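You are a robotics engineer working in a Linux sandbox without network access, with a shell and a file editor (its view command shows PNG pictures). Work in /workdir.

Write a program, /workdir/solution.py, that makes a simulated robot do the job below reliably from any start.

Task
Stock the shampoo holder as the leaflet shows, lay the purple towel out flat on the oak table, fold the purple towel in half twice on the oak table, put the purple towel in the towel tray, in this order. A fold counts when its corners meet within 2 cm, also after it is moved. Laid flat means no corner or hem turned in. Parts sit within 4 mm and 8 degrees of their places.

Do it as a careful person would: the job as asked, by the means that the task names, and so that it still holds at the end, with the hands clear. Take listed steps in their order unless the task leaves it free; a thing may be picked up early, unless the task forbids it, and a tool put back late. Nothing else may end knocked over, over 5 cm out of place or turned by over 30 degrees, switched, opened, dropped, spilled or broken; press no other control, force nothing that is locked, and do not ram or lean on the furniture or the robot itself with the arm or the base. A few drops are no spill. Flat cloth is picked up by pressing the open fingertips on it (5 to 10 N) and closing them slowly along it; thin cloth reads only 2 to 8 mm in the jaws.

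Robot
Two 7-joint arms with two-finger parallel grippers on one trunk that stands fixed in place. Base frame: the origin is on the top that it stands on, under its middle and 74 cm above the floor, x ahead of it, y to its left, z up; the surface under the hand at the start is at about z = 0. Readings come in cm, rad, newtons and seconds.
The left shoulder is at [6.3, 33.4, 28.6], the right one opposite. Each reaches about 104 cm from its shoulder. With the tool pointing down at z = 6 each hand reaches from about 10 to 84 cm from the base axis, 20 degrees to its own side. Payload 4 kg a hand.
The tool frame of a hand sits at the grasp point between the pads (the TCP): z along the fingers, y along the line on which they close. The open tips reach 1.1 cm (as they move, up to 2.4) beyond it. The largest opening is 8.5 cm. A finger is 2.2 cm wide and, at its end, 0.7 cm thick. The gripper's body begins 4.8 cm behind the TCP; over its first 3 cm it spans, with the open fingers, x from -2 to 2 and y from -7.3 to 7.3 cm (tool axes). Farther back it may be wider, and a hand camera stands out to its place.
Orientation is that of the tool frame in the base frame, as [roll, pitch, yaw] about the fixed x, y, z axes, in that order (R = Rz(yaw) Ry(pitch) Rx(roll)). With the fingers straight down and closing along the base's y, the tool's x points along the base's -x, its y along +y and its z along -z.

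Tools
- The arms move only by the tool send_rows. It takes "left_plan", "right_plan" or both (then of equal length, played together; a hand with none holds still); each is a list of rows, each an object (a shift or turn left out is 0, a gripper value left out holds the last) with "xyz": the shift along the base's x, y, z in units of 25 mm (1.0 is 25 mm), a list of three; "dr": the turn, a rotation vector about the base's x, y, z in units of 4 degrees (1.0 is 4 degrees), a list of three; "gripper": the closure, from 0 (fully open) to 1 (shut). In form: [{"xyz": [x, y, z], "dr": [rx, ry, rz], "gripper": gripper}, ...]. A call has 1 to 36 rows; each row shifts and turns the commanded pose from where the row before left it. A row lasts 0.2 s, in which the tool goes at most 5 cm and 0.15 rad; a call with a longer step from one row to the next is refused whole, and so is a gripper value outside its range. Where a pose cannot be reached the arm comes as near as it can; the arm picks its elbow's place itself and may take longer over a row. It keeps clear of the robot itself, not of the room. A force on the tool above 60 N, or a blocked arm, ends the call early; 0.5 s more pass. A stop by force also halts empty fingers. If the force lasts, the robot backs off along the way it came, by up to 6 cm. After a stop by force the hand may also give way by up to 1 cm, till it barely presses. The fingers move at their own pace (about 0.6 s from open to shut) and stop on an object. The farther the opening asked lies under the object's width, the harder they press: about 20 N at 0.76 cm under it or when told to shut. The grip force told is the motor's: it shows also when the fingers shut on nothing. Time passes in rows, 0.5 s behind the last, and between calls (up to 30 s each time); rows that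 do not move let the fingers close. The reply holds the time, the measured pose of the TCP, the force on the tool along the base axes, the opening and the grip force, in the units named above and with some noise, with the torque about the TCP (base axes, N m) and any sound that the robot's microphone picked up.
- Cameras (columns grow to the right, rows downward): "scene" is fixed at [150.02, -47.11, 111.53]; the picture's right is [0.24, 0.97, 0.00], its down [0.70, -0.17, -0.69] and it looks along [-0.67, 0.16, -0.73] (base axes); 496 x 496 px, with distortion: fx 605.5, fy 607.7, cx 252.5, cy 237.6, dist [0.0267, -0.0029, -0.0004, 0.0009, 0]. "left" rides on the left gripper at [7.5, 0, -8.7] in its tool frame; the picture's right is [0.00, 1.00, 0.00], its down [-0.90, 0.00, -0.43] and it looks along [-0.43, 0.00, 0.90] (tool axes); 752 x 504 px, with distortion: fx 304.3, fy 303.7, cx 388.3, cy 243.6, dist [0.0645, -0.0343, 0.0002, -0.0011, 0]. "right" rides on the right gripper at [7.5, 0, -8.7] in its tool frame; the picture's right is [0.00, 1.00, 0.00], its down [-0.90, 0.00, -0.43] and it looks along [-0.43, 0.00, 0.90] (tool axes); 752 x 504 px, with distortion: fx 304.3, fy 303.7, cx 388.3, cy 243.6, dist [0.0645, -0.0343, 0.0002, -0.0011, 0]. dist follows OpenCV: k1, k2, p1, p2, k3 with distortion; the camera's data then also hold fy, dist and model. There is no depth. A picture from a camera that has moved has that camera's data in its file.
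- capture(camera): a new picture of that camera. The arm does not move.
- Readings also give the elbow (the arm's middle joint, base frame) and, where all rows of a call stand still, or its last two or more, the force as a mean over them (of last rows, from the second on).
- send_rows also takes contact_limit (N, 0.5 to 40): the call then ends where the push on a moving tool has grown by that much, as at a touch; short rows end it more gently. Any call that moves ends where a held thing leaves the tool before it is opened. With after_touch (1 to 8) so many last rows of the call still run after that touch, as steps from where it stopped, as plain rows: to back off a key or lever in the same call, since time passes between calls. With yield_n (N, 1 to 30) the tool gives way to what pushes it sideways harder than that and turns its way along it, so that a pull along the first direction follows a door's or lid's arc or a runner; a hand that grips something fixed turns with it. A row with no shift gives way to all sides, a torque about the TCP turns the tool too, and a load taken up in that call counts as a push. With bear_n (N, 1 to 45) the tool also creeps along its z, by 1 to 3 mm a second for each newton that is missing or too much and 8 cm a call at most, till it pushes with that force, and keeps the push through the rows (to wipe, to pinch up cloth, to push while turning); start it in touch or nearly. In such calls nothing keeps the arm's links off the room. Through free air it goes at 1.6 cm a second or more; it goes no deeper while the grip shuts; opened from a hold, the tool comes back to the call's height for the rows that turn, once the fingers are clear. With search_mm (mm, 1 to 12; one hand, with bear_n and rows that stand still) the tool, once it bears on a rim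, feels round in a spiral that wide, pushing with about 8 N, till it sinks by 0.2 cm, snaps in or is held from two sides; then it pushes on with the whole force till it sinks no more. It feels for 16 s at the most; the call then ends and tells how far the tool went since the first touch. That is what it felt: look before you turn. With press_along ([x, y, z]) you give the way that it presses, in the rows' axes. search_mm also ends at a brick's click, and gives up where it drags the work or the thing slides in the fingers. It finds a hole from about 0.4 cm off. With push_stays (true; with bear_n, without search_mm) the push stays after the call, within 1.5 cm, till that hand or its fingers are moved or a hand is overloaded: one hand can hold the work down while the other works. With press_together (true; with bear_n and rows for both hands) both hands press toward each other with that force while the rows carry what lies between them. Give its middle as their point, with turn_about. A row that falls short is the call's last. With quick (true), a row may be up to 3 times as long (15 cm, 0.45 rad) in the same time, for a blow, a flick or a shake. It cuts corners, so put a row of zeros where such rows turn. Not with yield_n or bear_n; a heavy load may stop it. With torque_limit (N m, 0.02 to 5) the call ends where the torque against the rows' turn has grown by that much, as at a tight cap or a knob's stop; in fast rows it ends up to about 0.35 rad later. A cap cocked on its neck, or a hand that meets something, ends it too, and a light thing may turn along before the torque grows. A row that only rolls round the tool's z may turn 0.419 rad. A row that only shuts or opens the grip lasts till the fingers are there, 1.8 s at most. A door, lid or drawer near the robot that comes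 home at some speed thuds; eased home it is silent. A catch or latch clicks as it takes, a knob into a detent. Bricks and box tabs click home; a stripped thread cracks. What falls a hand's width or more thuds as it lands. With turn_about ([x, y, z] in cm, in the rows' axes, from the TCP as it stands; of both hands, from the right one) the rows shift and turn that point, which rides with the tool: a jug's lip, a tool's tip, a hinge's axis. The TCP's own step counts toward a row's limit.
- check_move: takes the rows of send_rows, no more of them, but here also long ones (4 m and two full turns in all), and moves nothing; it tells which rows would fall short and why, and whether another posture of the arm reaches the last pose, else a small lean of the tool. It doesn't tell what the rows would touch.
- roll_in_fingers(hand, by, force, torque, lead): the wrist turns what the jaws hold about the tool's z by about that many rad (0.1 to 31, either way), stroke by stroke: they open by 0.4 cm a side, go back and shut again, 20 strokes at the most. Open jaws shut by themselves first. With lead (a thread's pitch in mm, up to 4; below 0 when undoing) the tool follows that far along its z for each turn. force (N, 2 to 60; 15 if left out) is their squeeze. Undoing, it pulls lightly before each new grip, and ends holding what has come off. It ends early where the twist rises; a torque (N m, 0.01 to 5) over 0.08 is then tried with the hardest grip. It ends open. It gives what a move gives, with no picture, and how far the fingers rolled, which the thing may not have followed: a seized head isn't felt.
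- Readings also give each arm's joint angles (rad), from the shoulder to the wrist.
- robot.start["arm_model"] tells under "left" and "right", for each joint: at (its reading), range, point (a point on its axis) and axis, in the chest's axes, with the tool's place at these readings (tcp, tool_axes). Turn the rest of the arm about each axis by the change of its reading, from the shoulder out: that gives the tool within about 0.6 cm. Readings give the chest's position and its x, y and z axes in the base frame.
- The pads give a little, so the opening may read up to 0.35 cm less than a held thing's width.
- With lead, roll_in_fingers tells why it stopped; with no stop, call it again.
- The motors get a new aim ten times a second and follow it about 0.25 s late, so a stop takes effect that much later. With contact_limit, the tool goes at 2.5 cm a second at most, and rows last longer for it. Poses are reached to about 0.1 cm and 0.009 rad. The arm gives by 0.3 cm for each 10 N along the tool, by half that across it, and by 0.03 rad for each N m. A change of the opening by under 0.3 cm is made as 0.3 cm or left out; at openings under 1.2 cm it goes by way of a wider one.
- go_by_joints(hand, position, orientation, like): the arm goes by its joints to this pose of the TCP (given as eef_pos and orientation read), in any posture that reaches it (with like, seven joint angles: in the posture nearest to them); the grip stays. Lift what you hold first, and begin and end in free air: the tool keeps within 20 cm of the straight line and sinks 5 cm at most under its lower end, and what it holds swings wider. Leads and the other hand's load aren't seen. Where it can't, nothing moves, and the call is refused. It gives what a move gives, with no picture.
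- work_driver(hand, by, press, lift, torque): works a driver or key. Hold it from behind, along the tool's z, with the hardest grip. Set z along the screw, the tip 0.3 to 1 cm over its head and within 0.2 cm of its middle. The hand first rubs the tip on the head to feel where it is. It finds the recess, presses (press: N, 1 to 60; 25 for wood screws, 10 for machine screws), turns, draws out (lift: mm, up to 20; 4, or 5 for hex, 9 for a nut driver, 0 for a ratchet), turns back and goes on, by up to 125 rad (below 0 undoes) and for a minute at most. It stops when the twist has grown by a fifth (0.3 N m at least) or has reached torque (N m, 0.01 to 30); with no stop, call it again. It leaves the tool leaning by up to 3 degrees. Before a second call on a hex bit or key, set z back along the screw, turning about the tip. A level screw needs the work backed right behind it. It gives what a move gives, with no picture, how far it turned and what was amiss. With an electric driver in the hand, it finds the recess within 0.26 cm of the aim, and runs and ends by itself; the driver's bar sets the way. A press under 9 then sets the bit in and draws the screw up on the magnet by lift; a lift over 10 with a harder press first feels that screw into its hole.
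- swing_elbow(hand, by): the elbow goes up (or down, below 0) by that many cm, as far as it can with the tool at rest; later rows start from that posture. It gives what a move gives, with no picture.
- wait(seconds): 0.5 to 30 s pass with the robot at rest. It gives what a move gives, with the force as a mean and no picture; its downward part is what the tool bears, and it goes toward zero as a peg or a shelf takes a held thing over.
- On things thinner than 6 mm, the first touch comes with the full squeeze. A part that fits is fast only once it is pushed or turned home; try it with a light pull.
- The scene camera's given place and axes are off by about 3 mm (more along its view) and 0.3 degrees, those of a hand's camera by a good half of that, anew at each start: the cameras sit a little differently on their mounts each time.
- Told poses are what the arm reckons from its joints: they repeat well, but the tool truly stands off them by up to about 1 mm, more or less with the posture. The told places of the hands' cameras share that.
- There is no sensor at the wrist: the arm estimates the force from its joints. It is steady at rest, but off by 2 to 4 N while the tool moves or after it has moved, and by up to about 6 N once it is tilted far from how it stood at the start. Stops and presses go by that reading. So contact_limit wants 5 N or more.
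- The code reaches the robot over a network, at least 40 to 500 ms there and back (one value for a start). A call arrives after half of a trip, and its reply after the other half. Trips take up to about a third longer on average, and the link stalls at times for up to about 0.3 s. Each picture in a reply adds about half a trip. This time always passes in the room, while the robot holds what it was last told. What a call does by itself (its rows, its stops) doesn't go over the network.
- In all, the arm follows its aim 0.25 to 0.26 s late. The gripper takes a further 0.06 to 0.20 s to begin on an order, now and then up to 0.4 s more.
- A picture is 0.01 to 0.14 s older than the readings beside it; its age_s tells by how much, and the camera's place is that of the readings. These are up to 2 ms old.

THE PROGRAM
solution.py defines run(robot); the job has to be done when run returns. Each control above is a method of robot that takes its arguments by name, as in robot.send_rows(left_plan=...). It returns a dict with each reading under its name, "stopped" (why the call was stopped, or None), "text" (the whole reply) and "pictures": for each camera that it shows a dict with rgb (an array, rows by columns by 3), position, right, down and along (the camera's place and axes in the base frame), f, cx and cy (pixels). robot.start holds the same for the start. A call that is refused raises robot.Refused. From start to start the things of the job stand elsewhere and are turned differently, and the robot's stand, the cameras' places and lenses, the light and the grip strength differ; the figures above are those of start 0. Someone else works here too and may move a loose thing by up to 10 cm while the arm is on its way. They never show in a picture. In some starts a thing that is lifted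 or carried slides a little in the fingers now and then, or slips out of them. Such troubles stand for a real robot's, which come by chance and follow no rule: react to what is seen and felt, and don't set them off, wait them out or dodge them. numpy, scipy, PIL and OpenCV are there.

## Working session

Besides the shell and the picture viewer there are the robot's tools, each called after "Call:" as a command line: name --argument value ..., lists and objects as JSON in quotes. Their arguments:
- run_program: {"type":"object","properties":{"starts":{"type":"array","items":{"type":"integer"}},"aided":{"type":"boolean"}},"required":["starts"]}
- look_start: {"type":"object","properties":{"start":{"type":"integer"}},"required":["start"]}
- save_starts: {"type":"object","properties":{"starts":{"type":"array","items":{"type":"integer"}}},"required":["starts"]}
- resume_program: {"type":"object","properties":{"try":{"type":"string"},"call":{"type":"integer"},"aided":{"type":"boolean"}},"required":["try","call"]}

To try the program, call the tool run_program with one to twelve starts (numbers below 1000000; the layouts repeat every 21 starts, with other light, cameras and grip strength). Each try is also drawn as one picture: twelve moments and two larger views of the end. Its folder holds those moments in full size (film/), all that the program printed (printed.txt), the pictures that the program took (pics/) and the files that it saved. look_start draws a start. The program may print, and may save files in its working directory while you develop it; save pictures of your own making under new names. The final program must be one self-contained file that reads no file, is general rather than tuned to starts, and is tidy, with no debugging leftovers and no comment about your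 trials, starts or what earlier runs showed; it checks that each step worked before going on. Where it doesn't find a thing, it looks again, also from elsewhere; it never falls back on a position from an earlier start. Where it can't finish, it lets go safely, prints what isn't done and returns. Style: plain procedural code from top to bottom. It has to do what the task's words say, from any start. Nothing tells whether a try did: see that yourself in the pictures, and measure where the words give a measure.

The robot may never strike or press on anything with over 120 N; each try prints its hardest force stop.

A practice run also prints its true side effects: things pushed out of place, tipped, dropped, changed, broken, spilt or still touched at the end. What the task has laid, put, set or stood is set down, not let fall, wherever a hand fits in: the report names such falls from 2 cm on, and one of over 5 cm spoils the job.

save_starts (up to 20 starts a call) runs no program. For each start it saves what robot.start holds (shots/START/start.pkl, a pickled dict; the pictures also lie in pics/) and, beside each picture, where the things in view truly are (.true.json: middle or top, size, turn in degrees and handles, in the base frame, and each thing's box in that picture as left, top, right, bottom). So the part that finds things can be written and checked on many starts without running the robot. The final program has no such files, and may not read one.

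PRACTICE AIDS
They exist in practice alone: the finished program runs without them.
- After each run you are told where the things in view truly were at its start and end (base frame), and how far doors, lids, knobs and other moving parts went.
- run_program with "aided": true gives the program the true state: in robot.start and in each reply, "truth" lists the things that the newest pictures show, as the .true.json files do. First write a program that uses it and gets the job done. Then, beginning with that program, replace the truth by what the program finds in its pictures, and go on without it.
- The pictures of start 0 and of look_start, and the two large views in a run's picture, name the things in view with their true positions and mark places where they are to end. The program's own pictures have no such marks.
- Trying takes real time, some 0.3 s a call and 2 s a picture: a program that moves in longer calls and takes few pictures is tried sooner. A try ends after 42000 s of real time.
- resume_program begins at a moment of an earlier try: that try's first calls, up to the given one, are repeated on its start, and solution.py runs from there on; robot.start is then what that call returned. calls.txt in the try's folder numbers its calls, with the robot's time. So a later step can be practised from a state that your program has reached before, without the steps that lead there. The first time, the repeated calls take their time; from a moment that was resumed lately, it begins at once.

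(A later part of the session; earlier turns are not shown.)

Call:
run_program --starts '[231,232,234,236,237,240,241,245,246,249,250,251]' --aided true

```text
start 231: the program ran to its end; ended at 1251 s after 627 calls; force stops 0; side effects: none; picture: runs/067_start231/film.png
truly, at the start (base frame, cm): shampoo holder middle [52.1, -43.3, 1.5], turned 18.0 degrees; small shampoo bottle middle [47.0, -20.2, 5.8], turned -91.0 degrees; small rinse bottle middle [83.6, -37.1, 5.8], turned -33.0 degrees; scalp tonic bottle middle [71.3, -24.8, 5.8], turned -2.0 degrees; small mask tub middle [71.7, -48.1, 2.1], turned 42.0 degrees; scalp brush middle [57.2, -13.7, 2.4], turned 52.0 degrees; purple towel middle [29.9, -10.4, 2.1], its own corners [[32.3, -7.9, 0.3], [40.0, -11.4, 2.7], [38.8, -13.5, 4.5], [15.0, -20.2, 0.8]], 31% lying open; oak table top [28.8, -22.1, 0.0], turned 135.0 degrees; towel tray top [15.9, 16.6, 0.5], turned 135.0 degrees; shampoo holder leaflet middle [34.9, -60.6, 13.3], turned 129.0 degrees
truly, at the end (base frame, cm): shampoo holder middle [52.1, -43.3, 1.5], turned 18.0 degrees; small shampoo bottle middle [45.4, -41.7, 6.6], turned -119.0 degrees; small rinse bottle middle [51.0, -39.9, 6.6], turned 148.0 degrees; scalp tonic bottle middle [56.7, -38.1, 6.6], turned 149.0 degrees; small mask tub middle [49.2, -47.2, 2.9], turned 117.0 degrees; scalp brush middle [56.5, -44.8, 3.2], turned 82.0 degrees; purple towel middle [14.9, 17.7, 1.6], its own corners [[26.3, 22.0, 2.0], [26.0, 22.1, 2.5], [26.6, 21.4, 0.7], [26.6, 21.7, 1.4]], 26% lying open; oak table top [28.8, -22.1, 0.0], turned 135.0 degrees; towel tray top [15.9, 16.6, 0.5], turned 135.0 degrees; shampoo holder leaflet middle [34.9, -60.6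, 13.3], turned 129.0 degrees

start 232: the program ran to its end; ended at 2434 s after 1163 calls; force stops 0; side effects: none; picture: runs/067_start232/film.png
truly, at the start (base frame, cm): shampoo holder middle [50.1, -29.2, 1.5], turned -70.0 degrees; small shampoo bottle middle [71.2, -28.0, 5.8], turned 10.0 degrees; small rinse bottle middle [64.3, -33.6, 5.8], turned 174.0 degrees; scalp tonic bottle middle [46.9, -13.5, 5.8], turned 113.0 degrees; small mask tub middle [64.9, -45.0, 2.1], turned -85.0 degrees; scalp brush middle [76.7, -3.6, 2.4], turned -68.0 degrees; purple towel middle [64.3, 11.5, 2.1], its own corners [[67.2, 12.3, 0.3], [72.4, 5.2, 2.8], [70.3, 4.5, 4.1], [46.3, 11.0, 0.7]], 31% lying open; oak table top [49.8, 9.0, 0.0], turned 90.0 degrees; towel tray top [68.0, 45.5, 0.5], turned 90.0 degrees; shampoo holder leaflet middle [27.8, -25.0, 13.3], turned 94.0 degrees
truly, at the end (base frame, cm): shampoo holder middle [50.1, -29.2, 1.5], turned -70.0 degrees; small shampoo bottle middle [51.4, -22.4, 6.6], turned -20.0 degrees; small rinse bottle middle [53.6, -28.0, 6.6], turned -111.0 degrees; scalp tonic bottle middle [55.5, -33.6, 6.6], turned 158.0 degrees; small mask tub middle [46.1, -26.5, 2.9], turned -70.0 degrees; scalp brush middle [48.7, -33.9, 3.2], turned -9.0 degrees; purple towel middle [24.8, 36.6, 1.0], its own corners [[21.4, 51.1, 0.3], [16.2, 58.2, 1.3], [19.6, 15.4, 0.8], [17.6, 16.4, 1.4]], 51% lying open; oak table top [49.8, 9.0, 0.0], turned 90.0 degrees; towel tray top [68.0, 45.5, 0.5], turned 90.0 degrees; shampoo holder leaflet middle [27.8, -25.0, 13.3], turned 94.0 degrees

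start 234: the program ran to its end; ended at 2519 s after 1203 calls; force stops 0; side effects: none; picture: runs/067_start234/film.png
truly, at the start (base frame, cm): shampoo holder middle [46.1, -39.5, 1.5], turned -41.0 degrees; small shampoo bottle middle [38.5, -26.0, 5.8], turned -22.0 degrees; small rinse bottle middle [59.9, -26.4, 5.8], turned -144.0 degrees; scalp tonic bottle middle [61.8, -13.5, 5.8], turned 25.0 degrees; small mask tub middle [66.1, -19.6, 2.1], turned 158.0 degrees; scalp brush middle [80.1, -25.4, 2.4], turned -63.0 degrees; purple towel middle [42.6, -11.5, 2.1], its own corners [[45.6, -9.1, 0.3], [53.1, -13.6, 3.4], [51.7, -15.4, 4.5], [27.6, -20.3, 0.7]], 29% lying open; oak table top [28.8, -22.1, 0.0], turned 135.0 degrees; shampoo holder leaflet middle [37.4, -62.4, 13.3], turned 127.0 degrees
truly, at the end (base frame, cm): shampoo holder middle [46.2, -39.5, 1.5], turned -41.0 degrees; small shampoo bottle middle [44.1, -32.9, 6.6], turned -36.0 degrees; small rinse bottle middle [48.7, -36.8, 6.6], turned -54.0 degrees; scalp tonic bottle middle [53.0, -40.7, 6.6], turned 70.0 degrees; small mask tub middle [41.4, -39.1, 2.9], turned 143.0 degrees; scalp brush middle [47.3, -44.2, 3.2], turned -52.0 degrees; purple towel middle [15.6, 17.4, 1.7], its own corners [[27.1, 21.5, 0.7], [27.0, 23.2, 1.4], [26.4, 22.3, 1.9], [26.3, 21.8, 2.5]], 26% lying open; oak table top [28.8, -22.1, 0.0], turned 135.0 degrees; towel tray top [15.9, 16.6, 0.5], turned 135.0 degrees; shampoo holder leaflet middle [37.4, -62.4, 13.3], turned 127.0 degrees

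start 236: the program ran to its end; ended at 1568 s after 828 calls; force stops 0; side effects: none; picture: runs/067_start236/film.png
truly, at the start (base frame, cm): shampoo holder middle [52.4, -45.7, 1.5], turned -53.0 degrees; small shampoo bottle middle [55.8, -24.8, 5.8], turned 27.0 degrees; small rinse bottle middle [48.6, -19.8, 5.8], turned -9.0 degrees; scalp tonic bottle middle [67.2, -37.3, 5.8], turned -55.0 degrees; small mask tub middle [72.4, -47.6, 2.1], turned -179.0 degrees; scalp brush middle [59.9, -17.5, 2.4], turned -56.0 degrees; purple towel middle [38.2, -17.8, 2.2], its own corners [[39.0, -14.9, 0.3], [48.2, -14.0, 1.9], [47.4, -15.5, 5.0], [30.4, -33.5, 0.8]], 30% lying open; oak table top [28.8, -22.1, 0.0], turned 135.0 degrees; towel tray top [15.9, 16.6, 0.5], turned 135.0 degrees; shampoo holder leaflet middle [26.0, -55.1, 13.3], turned 136.0 degrees; towel tray middle [15.9, 16.6, 1.1], turned 135.0 degrees
truly, at the end (base frame, cm): shampoo holder middle [52.5, -45.7, 1.5], turned -54.0 degrees; small shampoo bottle middle [51.9, -38.7, 6.6], turned -48.0 degrees; small rinse bottle middle [55.5, -43.5, 6.6], turned 52.0 degrees; scalp tonic bottle middle [59.0, -48.3, 6.6], turned 35.0 degrees; small mask tub middle [47.8, -44.1, 2.9], turned -72.0 degrees; scalp brush middle [52.4, -50.5, 3.2], turned -71.0 degrees; purple towel middle [14.3, 17.2, 1.9], its own corners [[25.1, 20.0, 0.7], [25.4, 20.2, 1.3], [25.4, 19.8, 1.8], [25.0, 19.8, 2.4]], 24% lying open; oak table top [28.8, -22.1, 0.0], turned 135.0 degrees; towel tray top [15.9, 16.6, 0.5], turned 135.0 degrees; shampoo holder leaflet middle [26.0, -55.1, 13.3], turned 136.0 degrees

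start 237: the program ran to its end; ended at 2107 s after 965 calls; force stops 0; side effects: none; picture: runs/067_start237/film.png
truly, at the start (base frame, cm): shampoo holder middle [56.6, -16.7, 1.5], turned -129.0 degrees; small shampoo bottle middle [83.9, -24.4, 5.8], turned 129.0 degrees; small rinse bottle middle [46.7, -34.1, 5.8], turned -75.0 degrees; scalp tonic bottle middle [76.5, -29.5, 5.8], turned -37.0 degrees; small mask tub middle [62.8, -33.1, 2.1], turned -77.0 degrees; scalp brush middle [74.3, -39.1, 2.4], turned -149.0 degrees; purple towel middle [66.2, 6.5, 2.1], its own corners [[69.6, 7.5, 0.3], [74.8, 0.0, 3.2], [72.4, -1.0, 4.5], [49.1, 8.1, 0.7]], 29% lying open; oak table top [49.8, 4.0, 0.0], turned 90.0 degrees; towel tray top [68.0, 40.5, 0.5], turned 90.0 degrees; shampoo holder leaflet middle [31.5, -19.6, 13.3], turned 90.0 degrees
truly, at the end (base frame, cm): shampoo holder middle [56.5, -16.9, 1.5], turned -129.0 degrees; small shampoo bottle middle [63.0, -14.6, 6.6], turned 39.0 degrees; small rinse bottle middle [59.4, -19.2, 6.6], turned -90.0 degrees; scalp tonic bottle middle [55.6, -23.9, 6.6], turned -23.0 degrees; small mask tub middle [56.7, -12.1, 2.9], turned 168.0 degrees; scalp brush middle [52.0, -18.3, 3.2], turned 136.0 degrees; purple towel middle [67.7, 41.3, 1.7], its own corners [[78.2, 35.4, 0.7], [79.0, 36.3, 1.5], [78.5, 35.6, 2.0], [78.4, 35.7, 2.6]], 25% lying open; oak table top [49.8, 4.0, 0.0], turned 90.0 degrees; towel tray top [68.0, 40.5, 0.5], turned 90.0 degrees

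start 240: the program ran to its end; ended at 2246 s after 1065 calls; force stops 0; side effects: none; picture: runs/067_start240/film.png
truly, at the start (base frame, cm): shampoo holder middle [55.1, -7.7, 1.5], turned -173.0 degrees; small shampoo bottle middle [80.9, -20.1, 5.8], turned 145.0 degrees; small rinse bottle middle [68.6, -23.3, 5.8], turned 115.0 degrees; scalp tonic bottle middle [64.9, -34.2, 5.8], turned 108.0 degrees; small mask tub middle [68.9, -1.9, 2.1], turned -178.0 degrees; scalp brush middle [77.1, -29.9, 2.4], turned 63.0 degrees; purple towel middle [61.9, 10.1, 2.0], its own corners [[65.4, 10.2, 0.3], [67.9, 2.0, 2.8], [66.5, 2.3, 4.6], [45.0, 14.5, 0.8]], 31% lying open; oak table top [49.8, 14.0, 0.0], turned 90.0 degrees; towel tray top [68.0, 50.5, 0.5], turned 90.0 degrees
truly, at the end (base frame, cm): shampoo holder middle [55.1, -7.7, 1.5], turned -173.0 degrees; small shampoo bottle middle [61.4, -10.6, 6.6], turned 85.0 degrees; small rinse bottle middle [55.5, -11.3, 6.6], turned 121.0 degrees; scalp tonic bottle middle [49.5, -12.0, 6.6], turned -102.0 degrees; small mask tub middle [58.6, -4.5, 2.9], turned 77.0 degrees; scalp brush middle [50.7, -5.4, 3.2], turned -42.0 degrees; purple towel middle [41.6, 56.0, 1.3], its own corners [[49.7, 66.0, 1.1], [49.2, 65.0, 2.1], [48.9, 64.6, 0.3], [47.6, 65.8, 0.8]], 28% lying open; oak table top [49.8, 14.0, 0.0], turned 90.0 degrees; towel tray top [68.0, 50.5, 0.5], turned 90.0 degrees

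start 241: the program ran to its end; ended at 2333 s after 1225 calls; force stops 0; side effects: none; picture: runs/067_start241/film.png
truly, at the start (base frame, cm): shampoo holder middle [50.8, -27.5, 1.5], turned 178.0 degrees; small shampoo bottle middle [71.0, -54.4, 5.8], turned 102.0 degrees; small rinse bottle middle [71.0, -37.8, 5.8], turned -63.0 degrees; scalp tonic bottle middle [85.0, -29.6, 5.8], turned -78.0 degrees; small mask tub middle [63.1, -14.8, 2.1], turned -160.0 degrees; scalp brush middle [70.9, -27.8, 2.4], turned -139.0 degrees; purple towel middle [64.5, 3.7, 2.1], its own corners [[68.3, 3.8, 0.3], [71.1, -4.7, 3.2], [68.5, -5.1, 4.4], [47.8, 8.6, 0.7]], 29% lying open; oak table top [49.7, -1.0, 0.0], turned 90.0 degrees; towel tray top [68.0, 35.5, 0.5], turned 90.0 degrees; shampoo holder leaflet middle [29.1, -20.1, 13.3], turned 91.0 degrees
truly, at the end (base frame, cm): shampoo holder middle [50.8, -27.6, 1.5], turned 178.0 degrees; small shampoo bottle middle [56.6, -31.4, 6.6], turned 118.0 degrees; small rinse bottle middle [50.6, -31.2, 6.6], turned -47.0 degrees; scalp tonic bottle middle [44.7, -31.0, 6.6], turned -124.0 degrees; small mask tub middle [54.9, -24.9, 2.9], turned 48.0 degrees; scalp brush middle [47.0, -24.7, 3.2], turned 101.0 degrees; purple towel middle [68.0, 36.3, 1.6], its own corners [[78.6, 30.7, 2.7], [78.5, 29.6, 1.7], [79.0, 30.1, 1.4], [77.4, 29.8, 0.7]], 26% lying open; oak table top [49.7, -1.0, 0.0], turned 90.0 degrees; towel tray top [68.0, 35.5, 0.5], turned 90.0 degrees

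start 245: the program ran to its end; ended at 2346 s after 1122 calls; force stops 0; side effects: towel tray was pushed out of place; picture: runs/067_start245/film.png
truly, at the start (base frame, cm): shampoo holder middle [49.3, -36.4, 1.5], turned -130.0 degrees; small shampoo bottle middle [46.3, -20.5, 5.8], turned -17.0 degrees; small rinse bottle middle [56.6, -19.2, 5.8], turned 105.0 degrees; scalp tonic bottle middle [69.3, -34.9, 5.8], turned 162.0 degrees; small mask tub middle [63.7, -25.8, 2.1], turned -153.0 degrees; scalp brush middle [76.0, -29.7, 2.4], turned 150.0 degrees; purple towel middle [30.8, -12.0, 2.2], its own corners [[32.0, -9.1, 0.3], [40.9, -9.1, 2.9], [40.0, -10.5, 4.4], [20.3, -26.2, 0.8]], 30% lying open; oak table top [28.8, -22.1, 0.0], turned 135.0 degrees; towel tray top [15.9, 16.6, 0.5], turned 135.0 degrees; shampoo holder leaflet middle [34.2, -57.1, 13.3], turned 124.0 degrees
truly, at the end (base frame, cm): shampoo holder middle [49.3, -36.4, 1.5], turned -130.0 degrees; small shampoo bottle middle [55.9, -34.2, 6.6], turned -47.0 degrees; small rinse bottle middle [52.1, -38.6, 6.6], turned 105.0 degrees; scalp tonic bottle middle [48.1, -43.2, 6.6], turned 178.0 degrees; small mask tub middle [49.7, -31.5, 2.9], turned 40.0 degrees; scalp brush middle [44.6, -37.4, 3.2], turned 48.0 degrees; purple towel middle [32.7, -3.1, 1.1], its own corners [[8.8, -12.8, 1.4], [28.5, -4.9, 0.3], [54.6, 7.5, 1.7], [48.1, -17.5, 0.3]], 69% lying open; oak table top [28.8, -22.1, 0.0], turned 135.0 degrees; towel tray top [45.5, 10.4, 0.5], turned 122.0 degrees; shampoo holder leaflet middle [34.2, -57.1, 13.3], turned 124.0 degrees

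start 246: the program ran to its end; ended at 1667 s after 789 calls; force stops 0; side effects: none; picture: runs/067_start246/film.png
truly, at the start (base frame, cm): shampoo holder middle [58.6, -35.8, 1.5], turned 5.0 degrees; small shampoo bottle middle [86.5, -22.1, 5.8], turned 2.0 degrees; small rinse bottle middle [71.3, -47.2, 5.8], turned -13.0 degrees; scalp tonic bottle middle [76.7, -30.4, 5.8], turned -22.0 degrees; small mask tub middle [75.8, -40.0, 2.1], turned 119.0 degrees; scalp brush middle [57.3, -15.6, 2.4], turned 60.0 degrees; purple towel middle [69.7, 7.9, 2.2], its own corners [[72.3, 7.9, 0.3], [76.9, -0.3, 2.6], [75.2, 0.3, 5.2], [52.4, 9.2, 0.8]], 31% lying open; oak table top [54.8, 4.0, 0.0], turned 90.0 degrees; towel tray top [73.0, 40.5, 0.5], turned 90.0 degrees; shampoo holder leaflet middle [33.2, -15.1, 13.3], turned 91.0 degrees
truly, at the end (base frame, cm): shampoo holder middle [58.6, -36.2, 1.5], turned 4.0 degrees; small shampoo bottle middle [52.4, -33.0, 6.6], turned 163.0 degrees; small rinse bottle middle [58.3, -32.7, 6.6], turned 153.0 degrees; scalp tonic bottle middle [64.4, -32.1, 6.6], turned 128.0 degrees; small mask tub middle [54.8, -39.3, 2.9], turned -136.0 degrees; scalp brush middle [62.8, -38.8, 3.2], turned 90.0 degrees; purple towel middle [73.0, 41.9, 1.6], its own corners [[84.3, 36.8, 1.9], [83.2, 36.3, 2.5], [83.7, 36.1, 0.7], [84.3, 36.3, 1.3]], 26% lying open; oak table top [54.8, 4.0, 0.0], turned 90.0 degrees; towel tray top [73.0, 40.5, 0.5], turned 90.0 degrees

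start 249: the program ran to its end; ended at 2346 s after 1160 calls; force stops 0; side effects: none; picture: runs/067_start249/film.png
truly, at the start (base frame, cm): shampoo holder middle [58.5, -46.9, 1.5], turned -14.0 degrees; small shampoo bottle middle [52.6, -29.7, 5.8], turned -66.0 degrees; small rinse bottle middle [71.4, -17.2, 5.8], turned -135.0 degrees; scalp tonic bottle middle [48.1, -20.5, 5.8], turned -157.0 degrees; small mask tub middle [57.5, -8.9, 2.1], turned -178.0 degrees; scalp brush middle [76.1, -32.7, 2.4], turned 74.0 degrees; purple towel middle [36.4, -10.1, 2.0], its own corners [[38.9, -8.8, 0.3], [48.5, -11.6, 3.7], [44.6, -15.1, 3.6], [19.3, -13.9, 0.7]], 30% lying open; oak table top [28.8, -22.1, 0.0], turned 135.0 degrees; towel tray top [15.9, 16.6, 0.5], turned 135.0 degrees; shampoo holder leaflet middle [34.3, -54.0, 13.3], turned 136.0 degrees
truly, at the end (base frame, cm): shampoo holder middle [58.4, -47.0, 1.5], turned -15.0 degrees; small shampoo bottle middle [53.5, -42.1, 6.6], turned -97.0 degrees; small rinse bottle middle [59.2, -43.6, 6.6], turned -15.0 degrees; scalp tonic bottle middle [65.0, -45.1, 6.6], turned -52.0 degrees; small mask tub middle [54.0, -49.0, 2.9], turned -148.0 degrees; scalp brush middle [61.3, -50.9, 3.2], turned -31.0 degrees; purple towel middle [42.2, -11.3, 0.3], its own corners [[37.8, 13.4, 1.5], [18.3, -3.3, 1.4], [47.0, -36.3, 0.3], [65.6, -18.6, 2.2]], 100% lying open; oak table top [28.8, -22.1, 0.0], turned 135.0 degrees; towel tray top [15.9, 16.6, 0.5], turned 135.0 degrees; shampoo holder leaflet middle [34.3, -54.0, 13.3], turned 136.0 degrees

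start 250: the program ran to its end; ended at 1310 s after 704 calls; force stops 0; side effects: none; picture: runs/067_start250/film.png
truly, at the start (base frame, cm): shampoo holder middle [60.0, -21.4, 1.5], turned 177.0 degrees; small shampoo bottle middle [76.0, -16.2, 5.8], turned -100.0 degrees; small rinse bottle middle [74.4, -27.2, 5.8], turned 44.0 degrees; scalp tonic bottle middle [67.9, 0.2, 5.8], turned 43.0 degrees; small mask tub middle [69.7, -39.3, 2.1], turned 120.0 degrees; scalp brush middle [85.6, -22.8, 2.4], turned -139.0 degrees; purple towel middle [63.3, 19.8, 2.1], its own corners [[66.5, 21.6, 0.3], [73.1, 15.6, 2.9], [71.1, 14.3, 4.4], [46.1, 16.3, 0.8]], 29% lying open; oak table top [54.8, 14.0, 0.0], turned 90.0 degrees; towel tray top [73.0, 50.5, 0.5], turned 90.0 degrees; shampoo holder leaflet middle [37.0, -15.0, 13.3], turned 87.0 degrees
truly, at the end (base frame, cm): shampoo holder middle [60.0, -21.4, 1.5], turned 177.0 degrees; small shampoo bottle middle [65.7, -25.2, 6.6], turned -54.0 degrees; small rinse bottle middle [59.8, -24.9, 6.6], turned 59.0 degrees; scalp tonic bottle middle [53.9, -24.6, 6.6], turned 25.0 degrees; small mask tub middle [64.1, -18.6, 2.9], turned 14.0 degrees; scalp brush middle [56.2, -17.9, 3.2], turned -33.0 degrees; purple towel middle [72.1, 50.9, 1.7], its own corners [[83.5, 45.2, 0.7], [83.7, 48.9, 1.5], [82.8, 45.7, 1.4], [82.7, 45.2, 2.0]], 28% lying open; oak table top [54.8, 14.0, 0.0], turned 90.0 degrees; towel tray top [72.9, 50.5, 0.5], turned 90.0 degrees

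start 251: the program ran to its end; ended at 1627 s after 835 calls; force stops 0; side effects: none; picture: runs/067_start251/film.png
truly, at the start (base frame, cm): shampoo holder middle [58.6, -42.7, 1.5], turned 135.0 degrees; small shampoo bottle middle [80.1, -30.1, 5.8], turned -129.0 degrees; small rinse bottle middle [43.5, -26.6, 5.8], turned -66.0 degrees; scalp tonic bottle middle [73.2, -46.7, 5.8], turned -53.0 degrees; small mask tub middle [70.5, -33.2, 2.1], turned 116.0 degrees; scalp brush middle [57.6, -14.3, 2.4], turned 43.0 degrees; purple towel middle [38.8, -11.8, 2.0], its own corners [[40.5, -9.1, 0.3], [49.1, -11.0, 2.8], [48.2, -11.7, 4.3], [25.8, -23.4, 0.8]], 30% lying open; oak table top [28.8, -22.1, 0.0], turned 135.0 degrees; towel tray top [15.9, 16.6, 0.5], turned 135.0 degrees; shampoo holder leaflet middle [37.4, -58.8, 13.3], turned 118.0 degrees; towel tray middle [15.9, 16.6, 1.1], turned 135.0 degrees
truly, at the end (base frame, cm): shampoo holder middle [58.6, -42.7, 1.5], turned 135.0 degrees; small shampoo bottle middle [60.4, -49.5, 6.6], turned 81.0 degrees; small rinse bottle middle [56.0, -45.4, 6.6], turned 24.0 degrees; scalp tonic bottle middle [51.9, -41.1, 6.6], turned -68.0 degrees; small mask tub middle [63.6, -43.6, 2.9], turned -65.0 degrees; scalp brush middle [58.0, -38.0, 3.2], turned 6.0 degrees; purple towel middle [16.0, 17.4, 1.6], its own corners [[27.9, 20.7, 1.3], [27.7, 21.0, 0.7], [27.1, 20.2, 2.5], [27.7, 20.9, 1.9]], 26% lying open; oak table top [28.8, -22.1, 0.0], turned 135.0 degrees; towel tray top [15.9, 16.6, 0.5], turned 135.0 degrees; shampoo holder leaflet middle [37.4, -58.8, 13.3], turned 118.0 degrees
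```

```bash
cd /workdir; ls runs | tail -14; wc -l src/*.py; cat exp/r7.py; cat seq.py | head -40
```

```text
065_start230
066_start230
067_start231
067_start232
067_start234
067_start236
067_start237
067_start240
067_start241
067_start245
067_start246
067_start249
067_start250
067_start251
   381 src/a_core.py
   417 src/b_see.py
   442 src/c_stock.py
   420 src/d_towel.py
   190 src/d_view.py
   307 src/e_fold.py
    17 src/e_main.py
    71 src/z_dev.py
  2245 total

LIMIT = 2300
class Timeout(BaseException): pass
_obs = observe_towel
def observe_towel(*a):
    if state['reading']['clock'] > LIMIT and (not a or a[0] < 0.5) and not state.get('going') or state['reading']['clock'] > LIMIT + 200: raise Timeout()
    state['going'] = False
    return _obs(*a)
_f1 = fold_once
def fold_once(outline):
    _f1(outline); state['going'] = True
_unfold = unfold
def unfold(outline):
    if state['reading']['clock'] > LIMIT - 150: raise Timeout()
    _unfold(outline)
_run1 = run
def run(robot):
    try:
        _run1(robot)
        for _ in range(4 * (state['reading']['clock'] < 1000)):
            if state['reading']['clock'] > 1000: break
            log('AGAIN')
            with suppress(Trouble): unfold(observe_towel(1.9))
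            put_towel_away(); log('END', tt())
    except Timeout: log('TIMEOUT')
    except Exception: log(traceback.format_exc())
    draw_back()
import re,glob,sys
for d in sorted(glob.glob(f'runs/{sys.argv[1]}*')):
    out=[]; 
    for l in open(d+'/log.txt'):
        m=re.match(r'\[(\d+)\]\s+(.*)',l)
        if not m: continue
        t,b=m.groups()
        if b.startswith('towel '): out.append('\n   '+t+' a'+re.search(r'area ([\d.]+)',b).group(1)[:4] if False else ' | '+t+' a'+re.search(r'area ([\d.]+)',b).group(1)[:4])
        elif b.startswith('STAGE') and b[6]!='0': out.append('S'+b[6])
        elif b.startswith('shut'): out.append('g'+b.split()[3])
        elif b.startswith('hang'): out.append('TWO')
        elif b.startswith('drag') and 'inf' not in b: out.append('one')
        elif b.startswith('TROUBLE'): out.append('!'+b[8:40])
        elif b.startswith(('END','AGAIN','TIMEOUT')): out.append(b.split()[0])
    print(d[5:],' '.join(out),'\n')
```

```bash
cd /workdir; python3 seq.py 067 2>&1 | cut -c1-900 | head -80
```

```text
067_start231 !the right hand did not arrive [[  | 299 a0.31 one g0.44  | 365 a0.46 g0.44 g0.81 TWO  | 414 a0.39 one g0.3  | 449 a0.45 g0.7 g0.81 TWO  | 500 a0.86 g0.44 g0.48 TWO  | 546 a0.80 g0.44 g0.41 TWO  | 594 a0.87 g0.7 g0.67 TWO  | 650 a0.80 g0.44 g0.44 TWO  | 697 a0.88 g0.85 g0.48 TWO  | 742 a0.81 g0.44 g0.44 TWO  | 787 a0.89 g0.81 g0.44 TWO  | 834 a0.81 g0.41 g0.44 TWO  | 881 a0.97 g0.41 g0.63 TWO  | 935 a1.01 S1 g0.41 g0.44  | 979 a0.50 S2 g0.67  | 1016 a0.25 S3 g1.59  | 1116 a0.23 S4 g0.93  | 1145 a0.25 S4  | 1203 a0.25 END 

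067_start232  | 274 a0.31 one g0.4  | 312 a0.52 g0.72 g0.48 TWO  | 377 a1.00 S1 g0.36 g0.48  | 435 a0.50 S2 g0.8  | 462 a0.25 S3 g2.08  | 535 a0.22 S4 g1.4  | 569 a0.24 S4  | 613 a0.25 END AGAIN  | 658 a0.25 g0.56  | 693 a0.47 g1.2 g0.56 TWO  | 749 a0.56 g0.52 g0.28 TWO  | 809 a1.00 S1 g0.36 g0.36  | 890 a0.51 S2 g1.04  | 918 a0.26 S3 g0.68  | 984 a0.28 one g0.44  | 1022 a0.54 g0.48 g0.48 TWO  | 1082 a1.01 S1 g0.4 g0.36  | 1163 a0.50 S2 g0.8  | 1192 a0.25 S3 g2.0  | 1269 a0.23 S4 g1.4  | 1302 a0.25 S4  | 1361 a0.25  | 1418 a0.25  | 1477 a0.25  | 1534 a0.25  | 1590 a0.24  | 1643 a0.25 g0.44  | 1711 a0.48 g0.48 g0.64 TWO  | 1774 a0.68 g0.48 g0.48 TWO  | 1832 a0.95 g0.44 g0.72 TWO  | 1892 a1.00 S1 g0.36 g0.48  | 1976 a0.49 S2 g1.0  | 2002 a0.26 S3 g0.96  | 2068 a0.26 one g2.56  | 2102 a0.26 one g1.28  | 2140 a0.36 one g0.44  | 2175 a0.47 g0.6 g0.48 TWO  | 2234 a0.54 g0.48 g0.36 TWO  | 2298 

067_start234 !the right hand did not arrive [[ !the right hand did not arrive [[  | 377 a0.30 one g0.39  | 427 a0.55 g0.39 g0.33 TWO  | 482 a0.67 g0.39 g0.63 TWO  | 534 a1.02 S1 g0.39 g0.45  | 594 a0.51 S2 g0.75  | 653 a0.25 S3 g0.81  | 752 a0.37 one g0.75  | 806 a0.53 g0.57 g0.45 TWO  | 868 a0.45 g0.36 g0.63 TWO  | 927 a0.31 one g0.72  | 979 a0.53 g0.48 g0.51 TWO  | 1043 a0.58 g0.63 g0.6 TWO  | 1117 a0.54 g0.45 g0.69 TWO  | 1174 a0.51 one g0.69  | 1231 a0.50 g0.39 g0.69 TWO  | 1300 a0.56 g0.57 g0.45 TWO  | 1366 a1.03 S1 g0.45 g0.45  | 1423 a0.50 S2 g0.75  | 1479 a0.25 S3 g1.68  | 1574 a0.23 S4 g0.93  | 1603 a0.25 S4  | 1673 a0.25  | 1749 a0.25  | 1822 a0.25  | 1881 a0.25  | 1949 a0.26 g0.6  | 2023 a0.55 g0.51 g0.81 TWO  | 2074 a0.77 g0.57 g0.6 TWO  | 2136 a1.02 S1 g0.39 g0.45  | 2205 a0.50 S2 g0.81  | 2252 a0.25 S3 g1.8  | 2353 a0.22 S4 g0.93  | 2383 a0.25 S4  | 2448 a0.26 TIMEOUT 

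067_start236  | 228 a0.31 one g0.64  | 257 a0.54 g0.4 g0.6 TWO  | 309 a0.55 g0.44 g0.44 TWO  | 356 a0.54 g0.48 g0.36 TWO  | 402 a0.45 one g0.44  | 432 a0.69 g0.44 g0.6 TWO  | 475 a0.94 g1.48 g0.44 TWO  | 530 a1.03 S1 g0.64 g0.28  | 601 a0.51 S2 g0.8  | 625 a0.26 S3 g1.84  | 705 a0.23 S4 g0.96  | 734 a0.26 S4  | 794 a0.26  | 856 a0.26 g0.92  | 926 a0.44 g0.48 g0.6 TWO  | 974 a0.66 g0.6 g0.6 TWO  | 1023 a1.02 S1 g0.44 g0.4  | 1094 a0.51 S2 g0.8  | 1125 a0.26 S3 g0.84  | 1203 a0.44 g0.6 g0.56 TWO  | 1251 a0.60 g0.44 g0.32 TWO  | 1297 a1.03 g0.32 g0.44 TWO  | 1347 a1.03 S1 g0.44 g0.44  | 1389 a0.51 S2 g0.8  | 1419 a0.26 S3 g1.64  | 1497 a0.23 S4 g1.0  | 1527 a0.23 S4 END 

067_start237  | 300 a0.29 one g0.48  | 337 a0.54 g0.28 g0.53 TWO  | 398 a0.81 g0.48 g0.39 TWO  | 462 a0.97 g0.48 g0.53 TWO  | 520 a0.97 g0.48 g0.48 TWO  | 579 a1.01 S1 g0.48 g0.48  | 652 a0.49 S2 g1.15  | 681 a0.26 S3 g0.73  | 751 a0.36 one g0.59  | 792 a0.40 g0.56 g0.45 TWO  | 850 a0.63 g0.45 g0.48 TWO  | 914 a0.92 g0.73 g0.48 TWO  | 975 a0.92 g0.59 g0.48 TWO  | 1037 a0.91 g0.48 g0.31 TWO  | 1095 a1.00 S1 g0.48 g0.73  | 1178 a0.50 S2 g0.76  | 1206 a0.25 S3 g0.64  | 1269 a0.36 one g0.76  | 1305 a0.36 one g0.67  | 1344 a0.46 g0.76 g0.81 TWO  | 1416 a0.53 g0.73 g0.36 TWO  | 1482 a0.48 g0.92 g0.48 TWO  | 1543 a0.44 one g0.53  | 1592 a0.55 g1.43 g0.67 TWO  | 1647 a0.62 g0.48 g0.48 TWO  | 1706 a0.94 g0.48 g0.45 TWO  | 1764 a1.01 S1 g0.45 g0.48  | 1824 a0.51 S2 g0.76  | 1852 a0.25 S3 g1.96  | 1927 a0.21 S4 g1.15  | 1959 a0.24 S4  | 2012 a0.24  | 2062 a0.24 END 

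067_start240 !the right hand did not arrive [[ !the right hand did not arrive [[  | 484 a0.32 one g0.58  | 524 a0.58 g0.61 g0.4 TWO  | 587 a0.62 g0.61 g0.4 TWO  | 662 a1.01 S1 g0.36 g0.29  | 722 a0.52 S2 g0.79  | 753 a0.27 S3 g0.5  | 814 a0.50 g0.65 g0.4 TWO  | 884 a0.76 g0.4 g0.32 TWO  | 950 a1.01 S1 g0.29 g0.4  | 1027 a0.50 S2 g0.72  | 1055 a0.26 S3 g1.44 !the towel is not in the fingers  | 1125 a0.25 S3 g0.68  | 1193 a0.49 g0.4 g0.86 TWO  | 1267 a0.69 g0.68 g0.4 TWO  | 1334 a0.95 g0.4 g0.5 TWO  | 1404 a1.00 S1 g0.29 g0.29  | 1481 a0.50 S2 g0.94  | 1509 a0.26 S3 g0.61  | 1573 a0.59 g0.61 g0.58 TWO  | 1629 a0.85 g0.65 g0.29 TWO  | 1691 a1.01 S1 g0.29 g0.5  | 1759 a0.51 S2 g0.68  | 1789 a0.26 S3 g0.5  | 1853 a0.41 g0.65 g0.65 TWO  | 1914 a0.55 g0.4 g0.36 TWO  | 1984 a0.54 !the left hand has no free way  | 1998 a0.55 g0.32 g0.86 TWO  | 2059 a0.88 g0.29 g0.4 TWO  | 2121 a1.00 S1 g0.4 g0.29

067_start241  | 246 a0.3 one g0.44  | 287 a0.56 g0.68 g0.65 TWO  | 343 a0.66 g0.41 g0.44 TWO  | 395 a0.94 g1.5 g0.54 TWO  | 449 a1.00 S1 g0.44 g0.44  | 501 a0.50 S2 g0.71  | 527 a0.24 S3 g1.67  | 595 a0.23 S4 g0.95  | 618 a0.24 S4  | 676 a0.24  | 732 a0.24  | 781 a0.24 END AGAIN  | 829 a0.24 g0.82  | 865 a0.44 g0.51 g0.48 TWO  | 923 a0.50 g1.29 g0.71 TWO  | 977 a0.68 g0.51 g0.65 TWO  | 1032 a0.69 one g0.44  | 1062 a0.52 g0.51 g0.51 TWO  | 1121 a0.77 g0.44 g0.44 TWO  | 1176 a1.00 S1 g0.44 g0.41  | 1228 a0.50 S2 g0.82  | 1258 a0.24 S3 g1.77  | 1325 a0.23 S4 g0.92  | 1350 a0.25 S4  | 1404 a0.25  | 1453 a0.25  | 1506 a0.25  | 1557 a0.25  | 1611 a0.25  | 1666 a0.25 g0.44  | 1733 a0.45 g0.68 g0.61 TWO  | 1787 a0.47 g0.31 g0.37 TWO  | 1839 a1.00 S1 g0.44 g0.44  | 1893 a0.50 S2 g0.82  | 1925 a0.24 S3 g1.8  | 1990 a0.22 S4 g0.92  | 2014 a0.25 S4  | 2065 a0.25  | 2106 a0.25  | 2152 a0.25  | 2200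 a

067_start245 !the right hand did not arrive [[  | 273 a0.30 one g0.43  | 330 a0.52 g0.4 g0.36 TWO  | 387 a0.61 g0.32 g0.68 TWO !the towel slipped  | 472 a0.95 g0.4 g0.43 TWO !the towel slipped  | 548 a0.96 g0.43 g0.4 TWO  | 616 a1.01 S1 g0.61 g0.36  | 663 a0.35 one g0.47  | 708 a0.27 one g1.04 !the towel slipped  | 765 a0.33 one g0.61  | 806 a0.42 g0.32 g0.72 TWO  | 860 a0.79 g0.65 g0.4 TWO  | 920 a0.96 g0.0 !the towel is not in the fingers  | 950 a0.99 g0.43 g0.4 TWO  | 1013 a1.01 g0.43 g0.4 TWO  | 1083 a1.01 S1 g0.0 !the towel is not in the fingers  | 1113 a0.99 g0.4 g0.43 TWO  | 1175 a1.01 g0.43 g0.4 TWO  | 1246 a1.01 S1 g0.0 !the towel is not in the fingers  | 1274 a0.99 S1 g0.32 g0.0 !the towel is not in the fingers  | 1343 a1.00 S1 g0.43 g0.43  | 1398 a0.50 S2 g1.48  | 1434 a0.24 S3 g0.94  | 1524 a0.24 one g1.08  | 1574 a0.30 one g0.86  | 1623 a0.31 one g0.43  | 1674 a0.54 g0.43 g0

067_start246 !the right hand did not arrive [[  | 340 a0.33 one g0.32  | 381 a0.48 g0.32 g0.63 TWO  | 442 a0.63 g0.71 g0.36 TWO  | 500 a0.46 g0.48 g0.57 TWO  | 556 a0.32 one g1.15  | 591 a0.45 g0.44 g0.67 TWO  | 659 a0.86 g0.63 g0.63 TWO  | 720 a1.03 S1 g0.44 g0.44  | 805 a0.53 S2 g1.15  | 832 a0.27 S3 g0.48  | 898 a0.66 g0.48 g0.57 TWO  | 954 a0.8 g0.32 g0.32 TWO  | 1006 a0.89 g0.53 g0.48 TWO  | 1062 a0.82 g0.44 g0.44 TWO  | 1119 a0.90 g0.76 g0.57 TWO  | 1178 a0.81 g0.63 g0.63 TWO  | 1236 a0.99 g0.44 g0.44 TWO  | 1294 a1.02 S1 g0.44 g0.63  | 1374 a0.51 S2 g0.8  | 1402 a0.25 S3 g1.89  | 1473 a0.23 S4 g1.07  | 1502 a0.25 S4  | 1560 a0.25  | 1622 a0.26 END 

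067_start249  | 257 a0.30 one g0.42  | 291 a0.41 g0.34 g0.49 TWO  | 346 a0.63 g0.49 g0.42 TWO  | 396 a0.76 g0.61 g0.3 TWO  | 445 a1.01 S1 g0.34 g0.49  | 515 a0.50 S2 g0.72  | 545 a0.25 S3 g2.01  | 629 a0.23 S4 g1.06  | 658 a0.25 S4  | 730 a0.25 g0.87  | 798 a0.38 one g0.49  | 832 a0.42 g0.49 g0.46 TWO  | 880 a0.50 g0.46 g0.72 TWO  | 927 a0.43 g0.99 g0.49 TWO  | 973 a0.31 one g0.3  | 1003 a0.48 g0.27 g1.1 TWO  | 1051 a0.62 g0.72 g0.46 TWO  | 1101 a0.97 g0.46 g0.46 TWO  | 1151 a1.01 S1 g0.68 g0.46  | 1201 a0.50 S2 g0.72  | 1227 a0.25 S3 g0.84  | 1296 a0.38 one g0.61  | 1326 a0.46 g0.72 g0.46 TWO  | 1376 a0.59 g1.06 g0.3 TWO  | 1437 a0.92 g0.65 g0.46 TWO  | 1490 a1.00 S1 g0.46 g0.68  | 1545 a0.49 S2 g0.8  | 1574 a0.26 S3 g0.8  | 1641 a0.42 g0.53 g0.61 TWO  | 1690 a0.61 g0.42 g0.46 TWO  | 1735 a1.02 S1 g0.46 g0.3  | 1779 a0.50 S2 g1.03  | 1802 a0.25 S3 g1.79  | 1882 a0.23 S4 g0.95  | 1914 a0

067_start250 !the tonic bottle slipped [[67.9, !the right hand did not arrive [[ !there is no room to take the sca !there is no room to take the sca !the fingers met something on the  | 581 a0.3 one g0.32  | 619 a0.61 g0.43 g0.47 TWO  | 673 a0.62 g0.4 g0.32 TWO  | 730 a0.96 !the towel is not where it was  | 740 a0.96 !the towel is not where it was  | 750 a0.96 g0.94 g0.43 TWO  | 802 a0.99 S1 g0.4 g0.58  | 870 a0.50 S2 g0.72  | 893 a0.25 S3 g0.68  | 956 a0.44 g0.43 g0.65 TWO  | 1012 a0.56 g0.4 g0.4 TWO  | 1063 a1.01 S1 g0.36 g0.4  | 1138 a0.50 S2 g0.68  | 1162 a0.26 S3 g1.76  | 1239 a0.24 S4 g1.15  | 1266 a0.27 S4 END 

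067_start251  | 288 a0.30 one g0.43  | 322 a0.44 g0.4 g0.47 TWO  | 371 a0.58 g0.68 g0.65 TWO  | 428 a0.87 g0.32 g0.47 TWO  | 472 a1.00 S1 g0.65 g0.4  | 534 a0.49 one g0.47  | 573 a0.53 g0.68 g0.4 TWO  | 622 a0.99 S1 g0.65 g0.43  | 691 a0.49 S2 g0.79  | 725 a0.25 S3 g0.61  | 795 a0.54 g0.68 g0.43 TWO  | 851 a1.02 S1 g0.43 g0.43  | 910 a0.50 S2 g0.72  | 940 a0.25 S3 g0.68  | 1008 a0.42 g0.47 g0.79 TWO  | 1055 a0.43 g0.32 g0.61 TWO  | 1111 a0.61 g0.29 g0.43 TWO  | 1158 a0.87 g1.48 g0.76 TWO  | 1211 a0.82 g0.43 g0.65 TWO  | 1256 a0.93 g0.43 g0.83 TWO  | 1310 a1.01 S1 g0.43 g0.79  | 1383 a0.49 S2 g0.76  | 1408 a0.25 S3 g1.76  | 1496 a0.23 S4 g1.12  | 1525 a0.25 S4  | 1584 a0.25 END 
```

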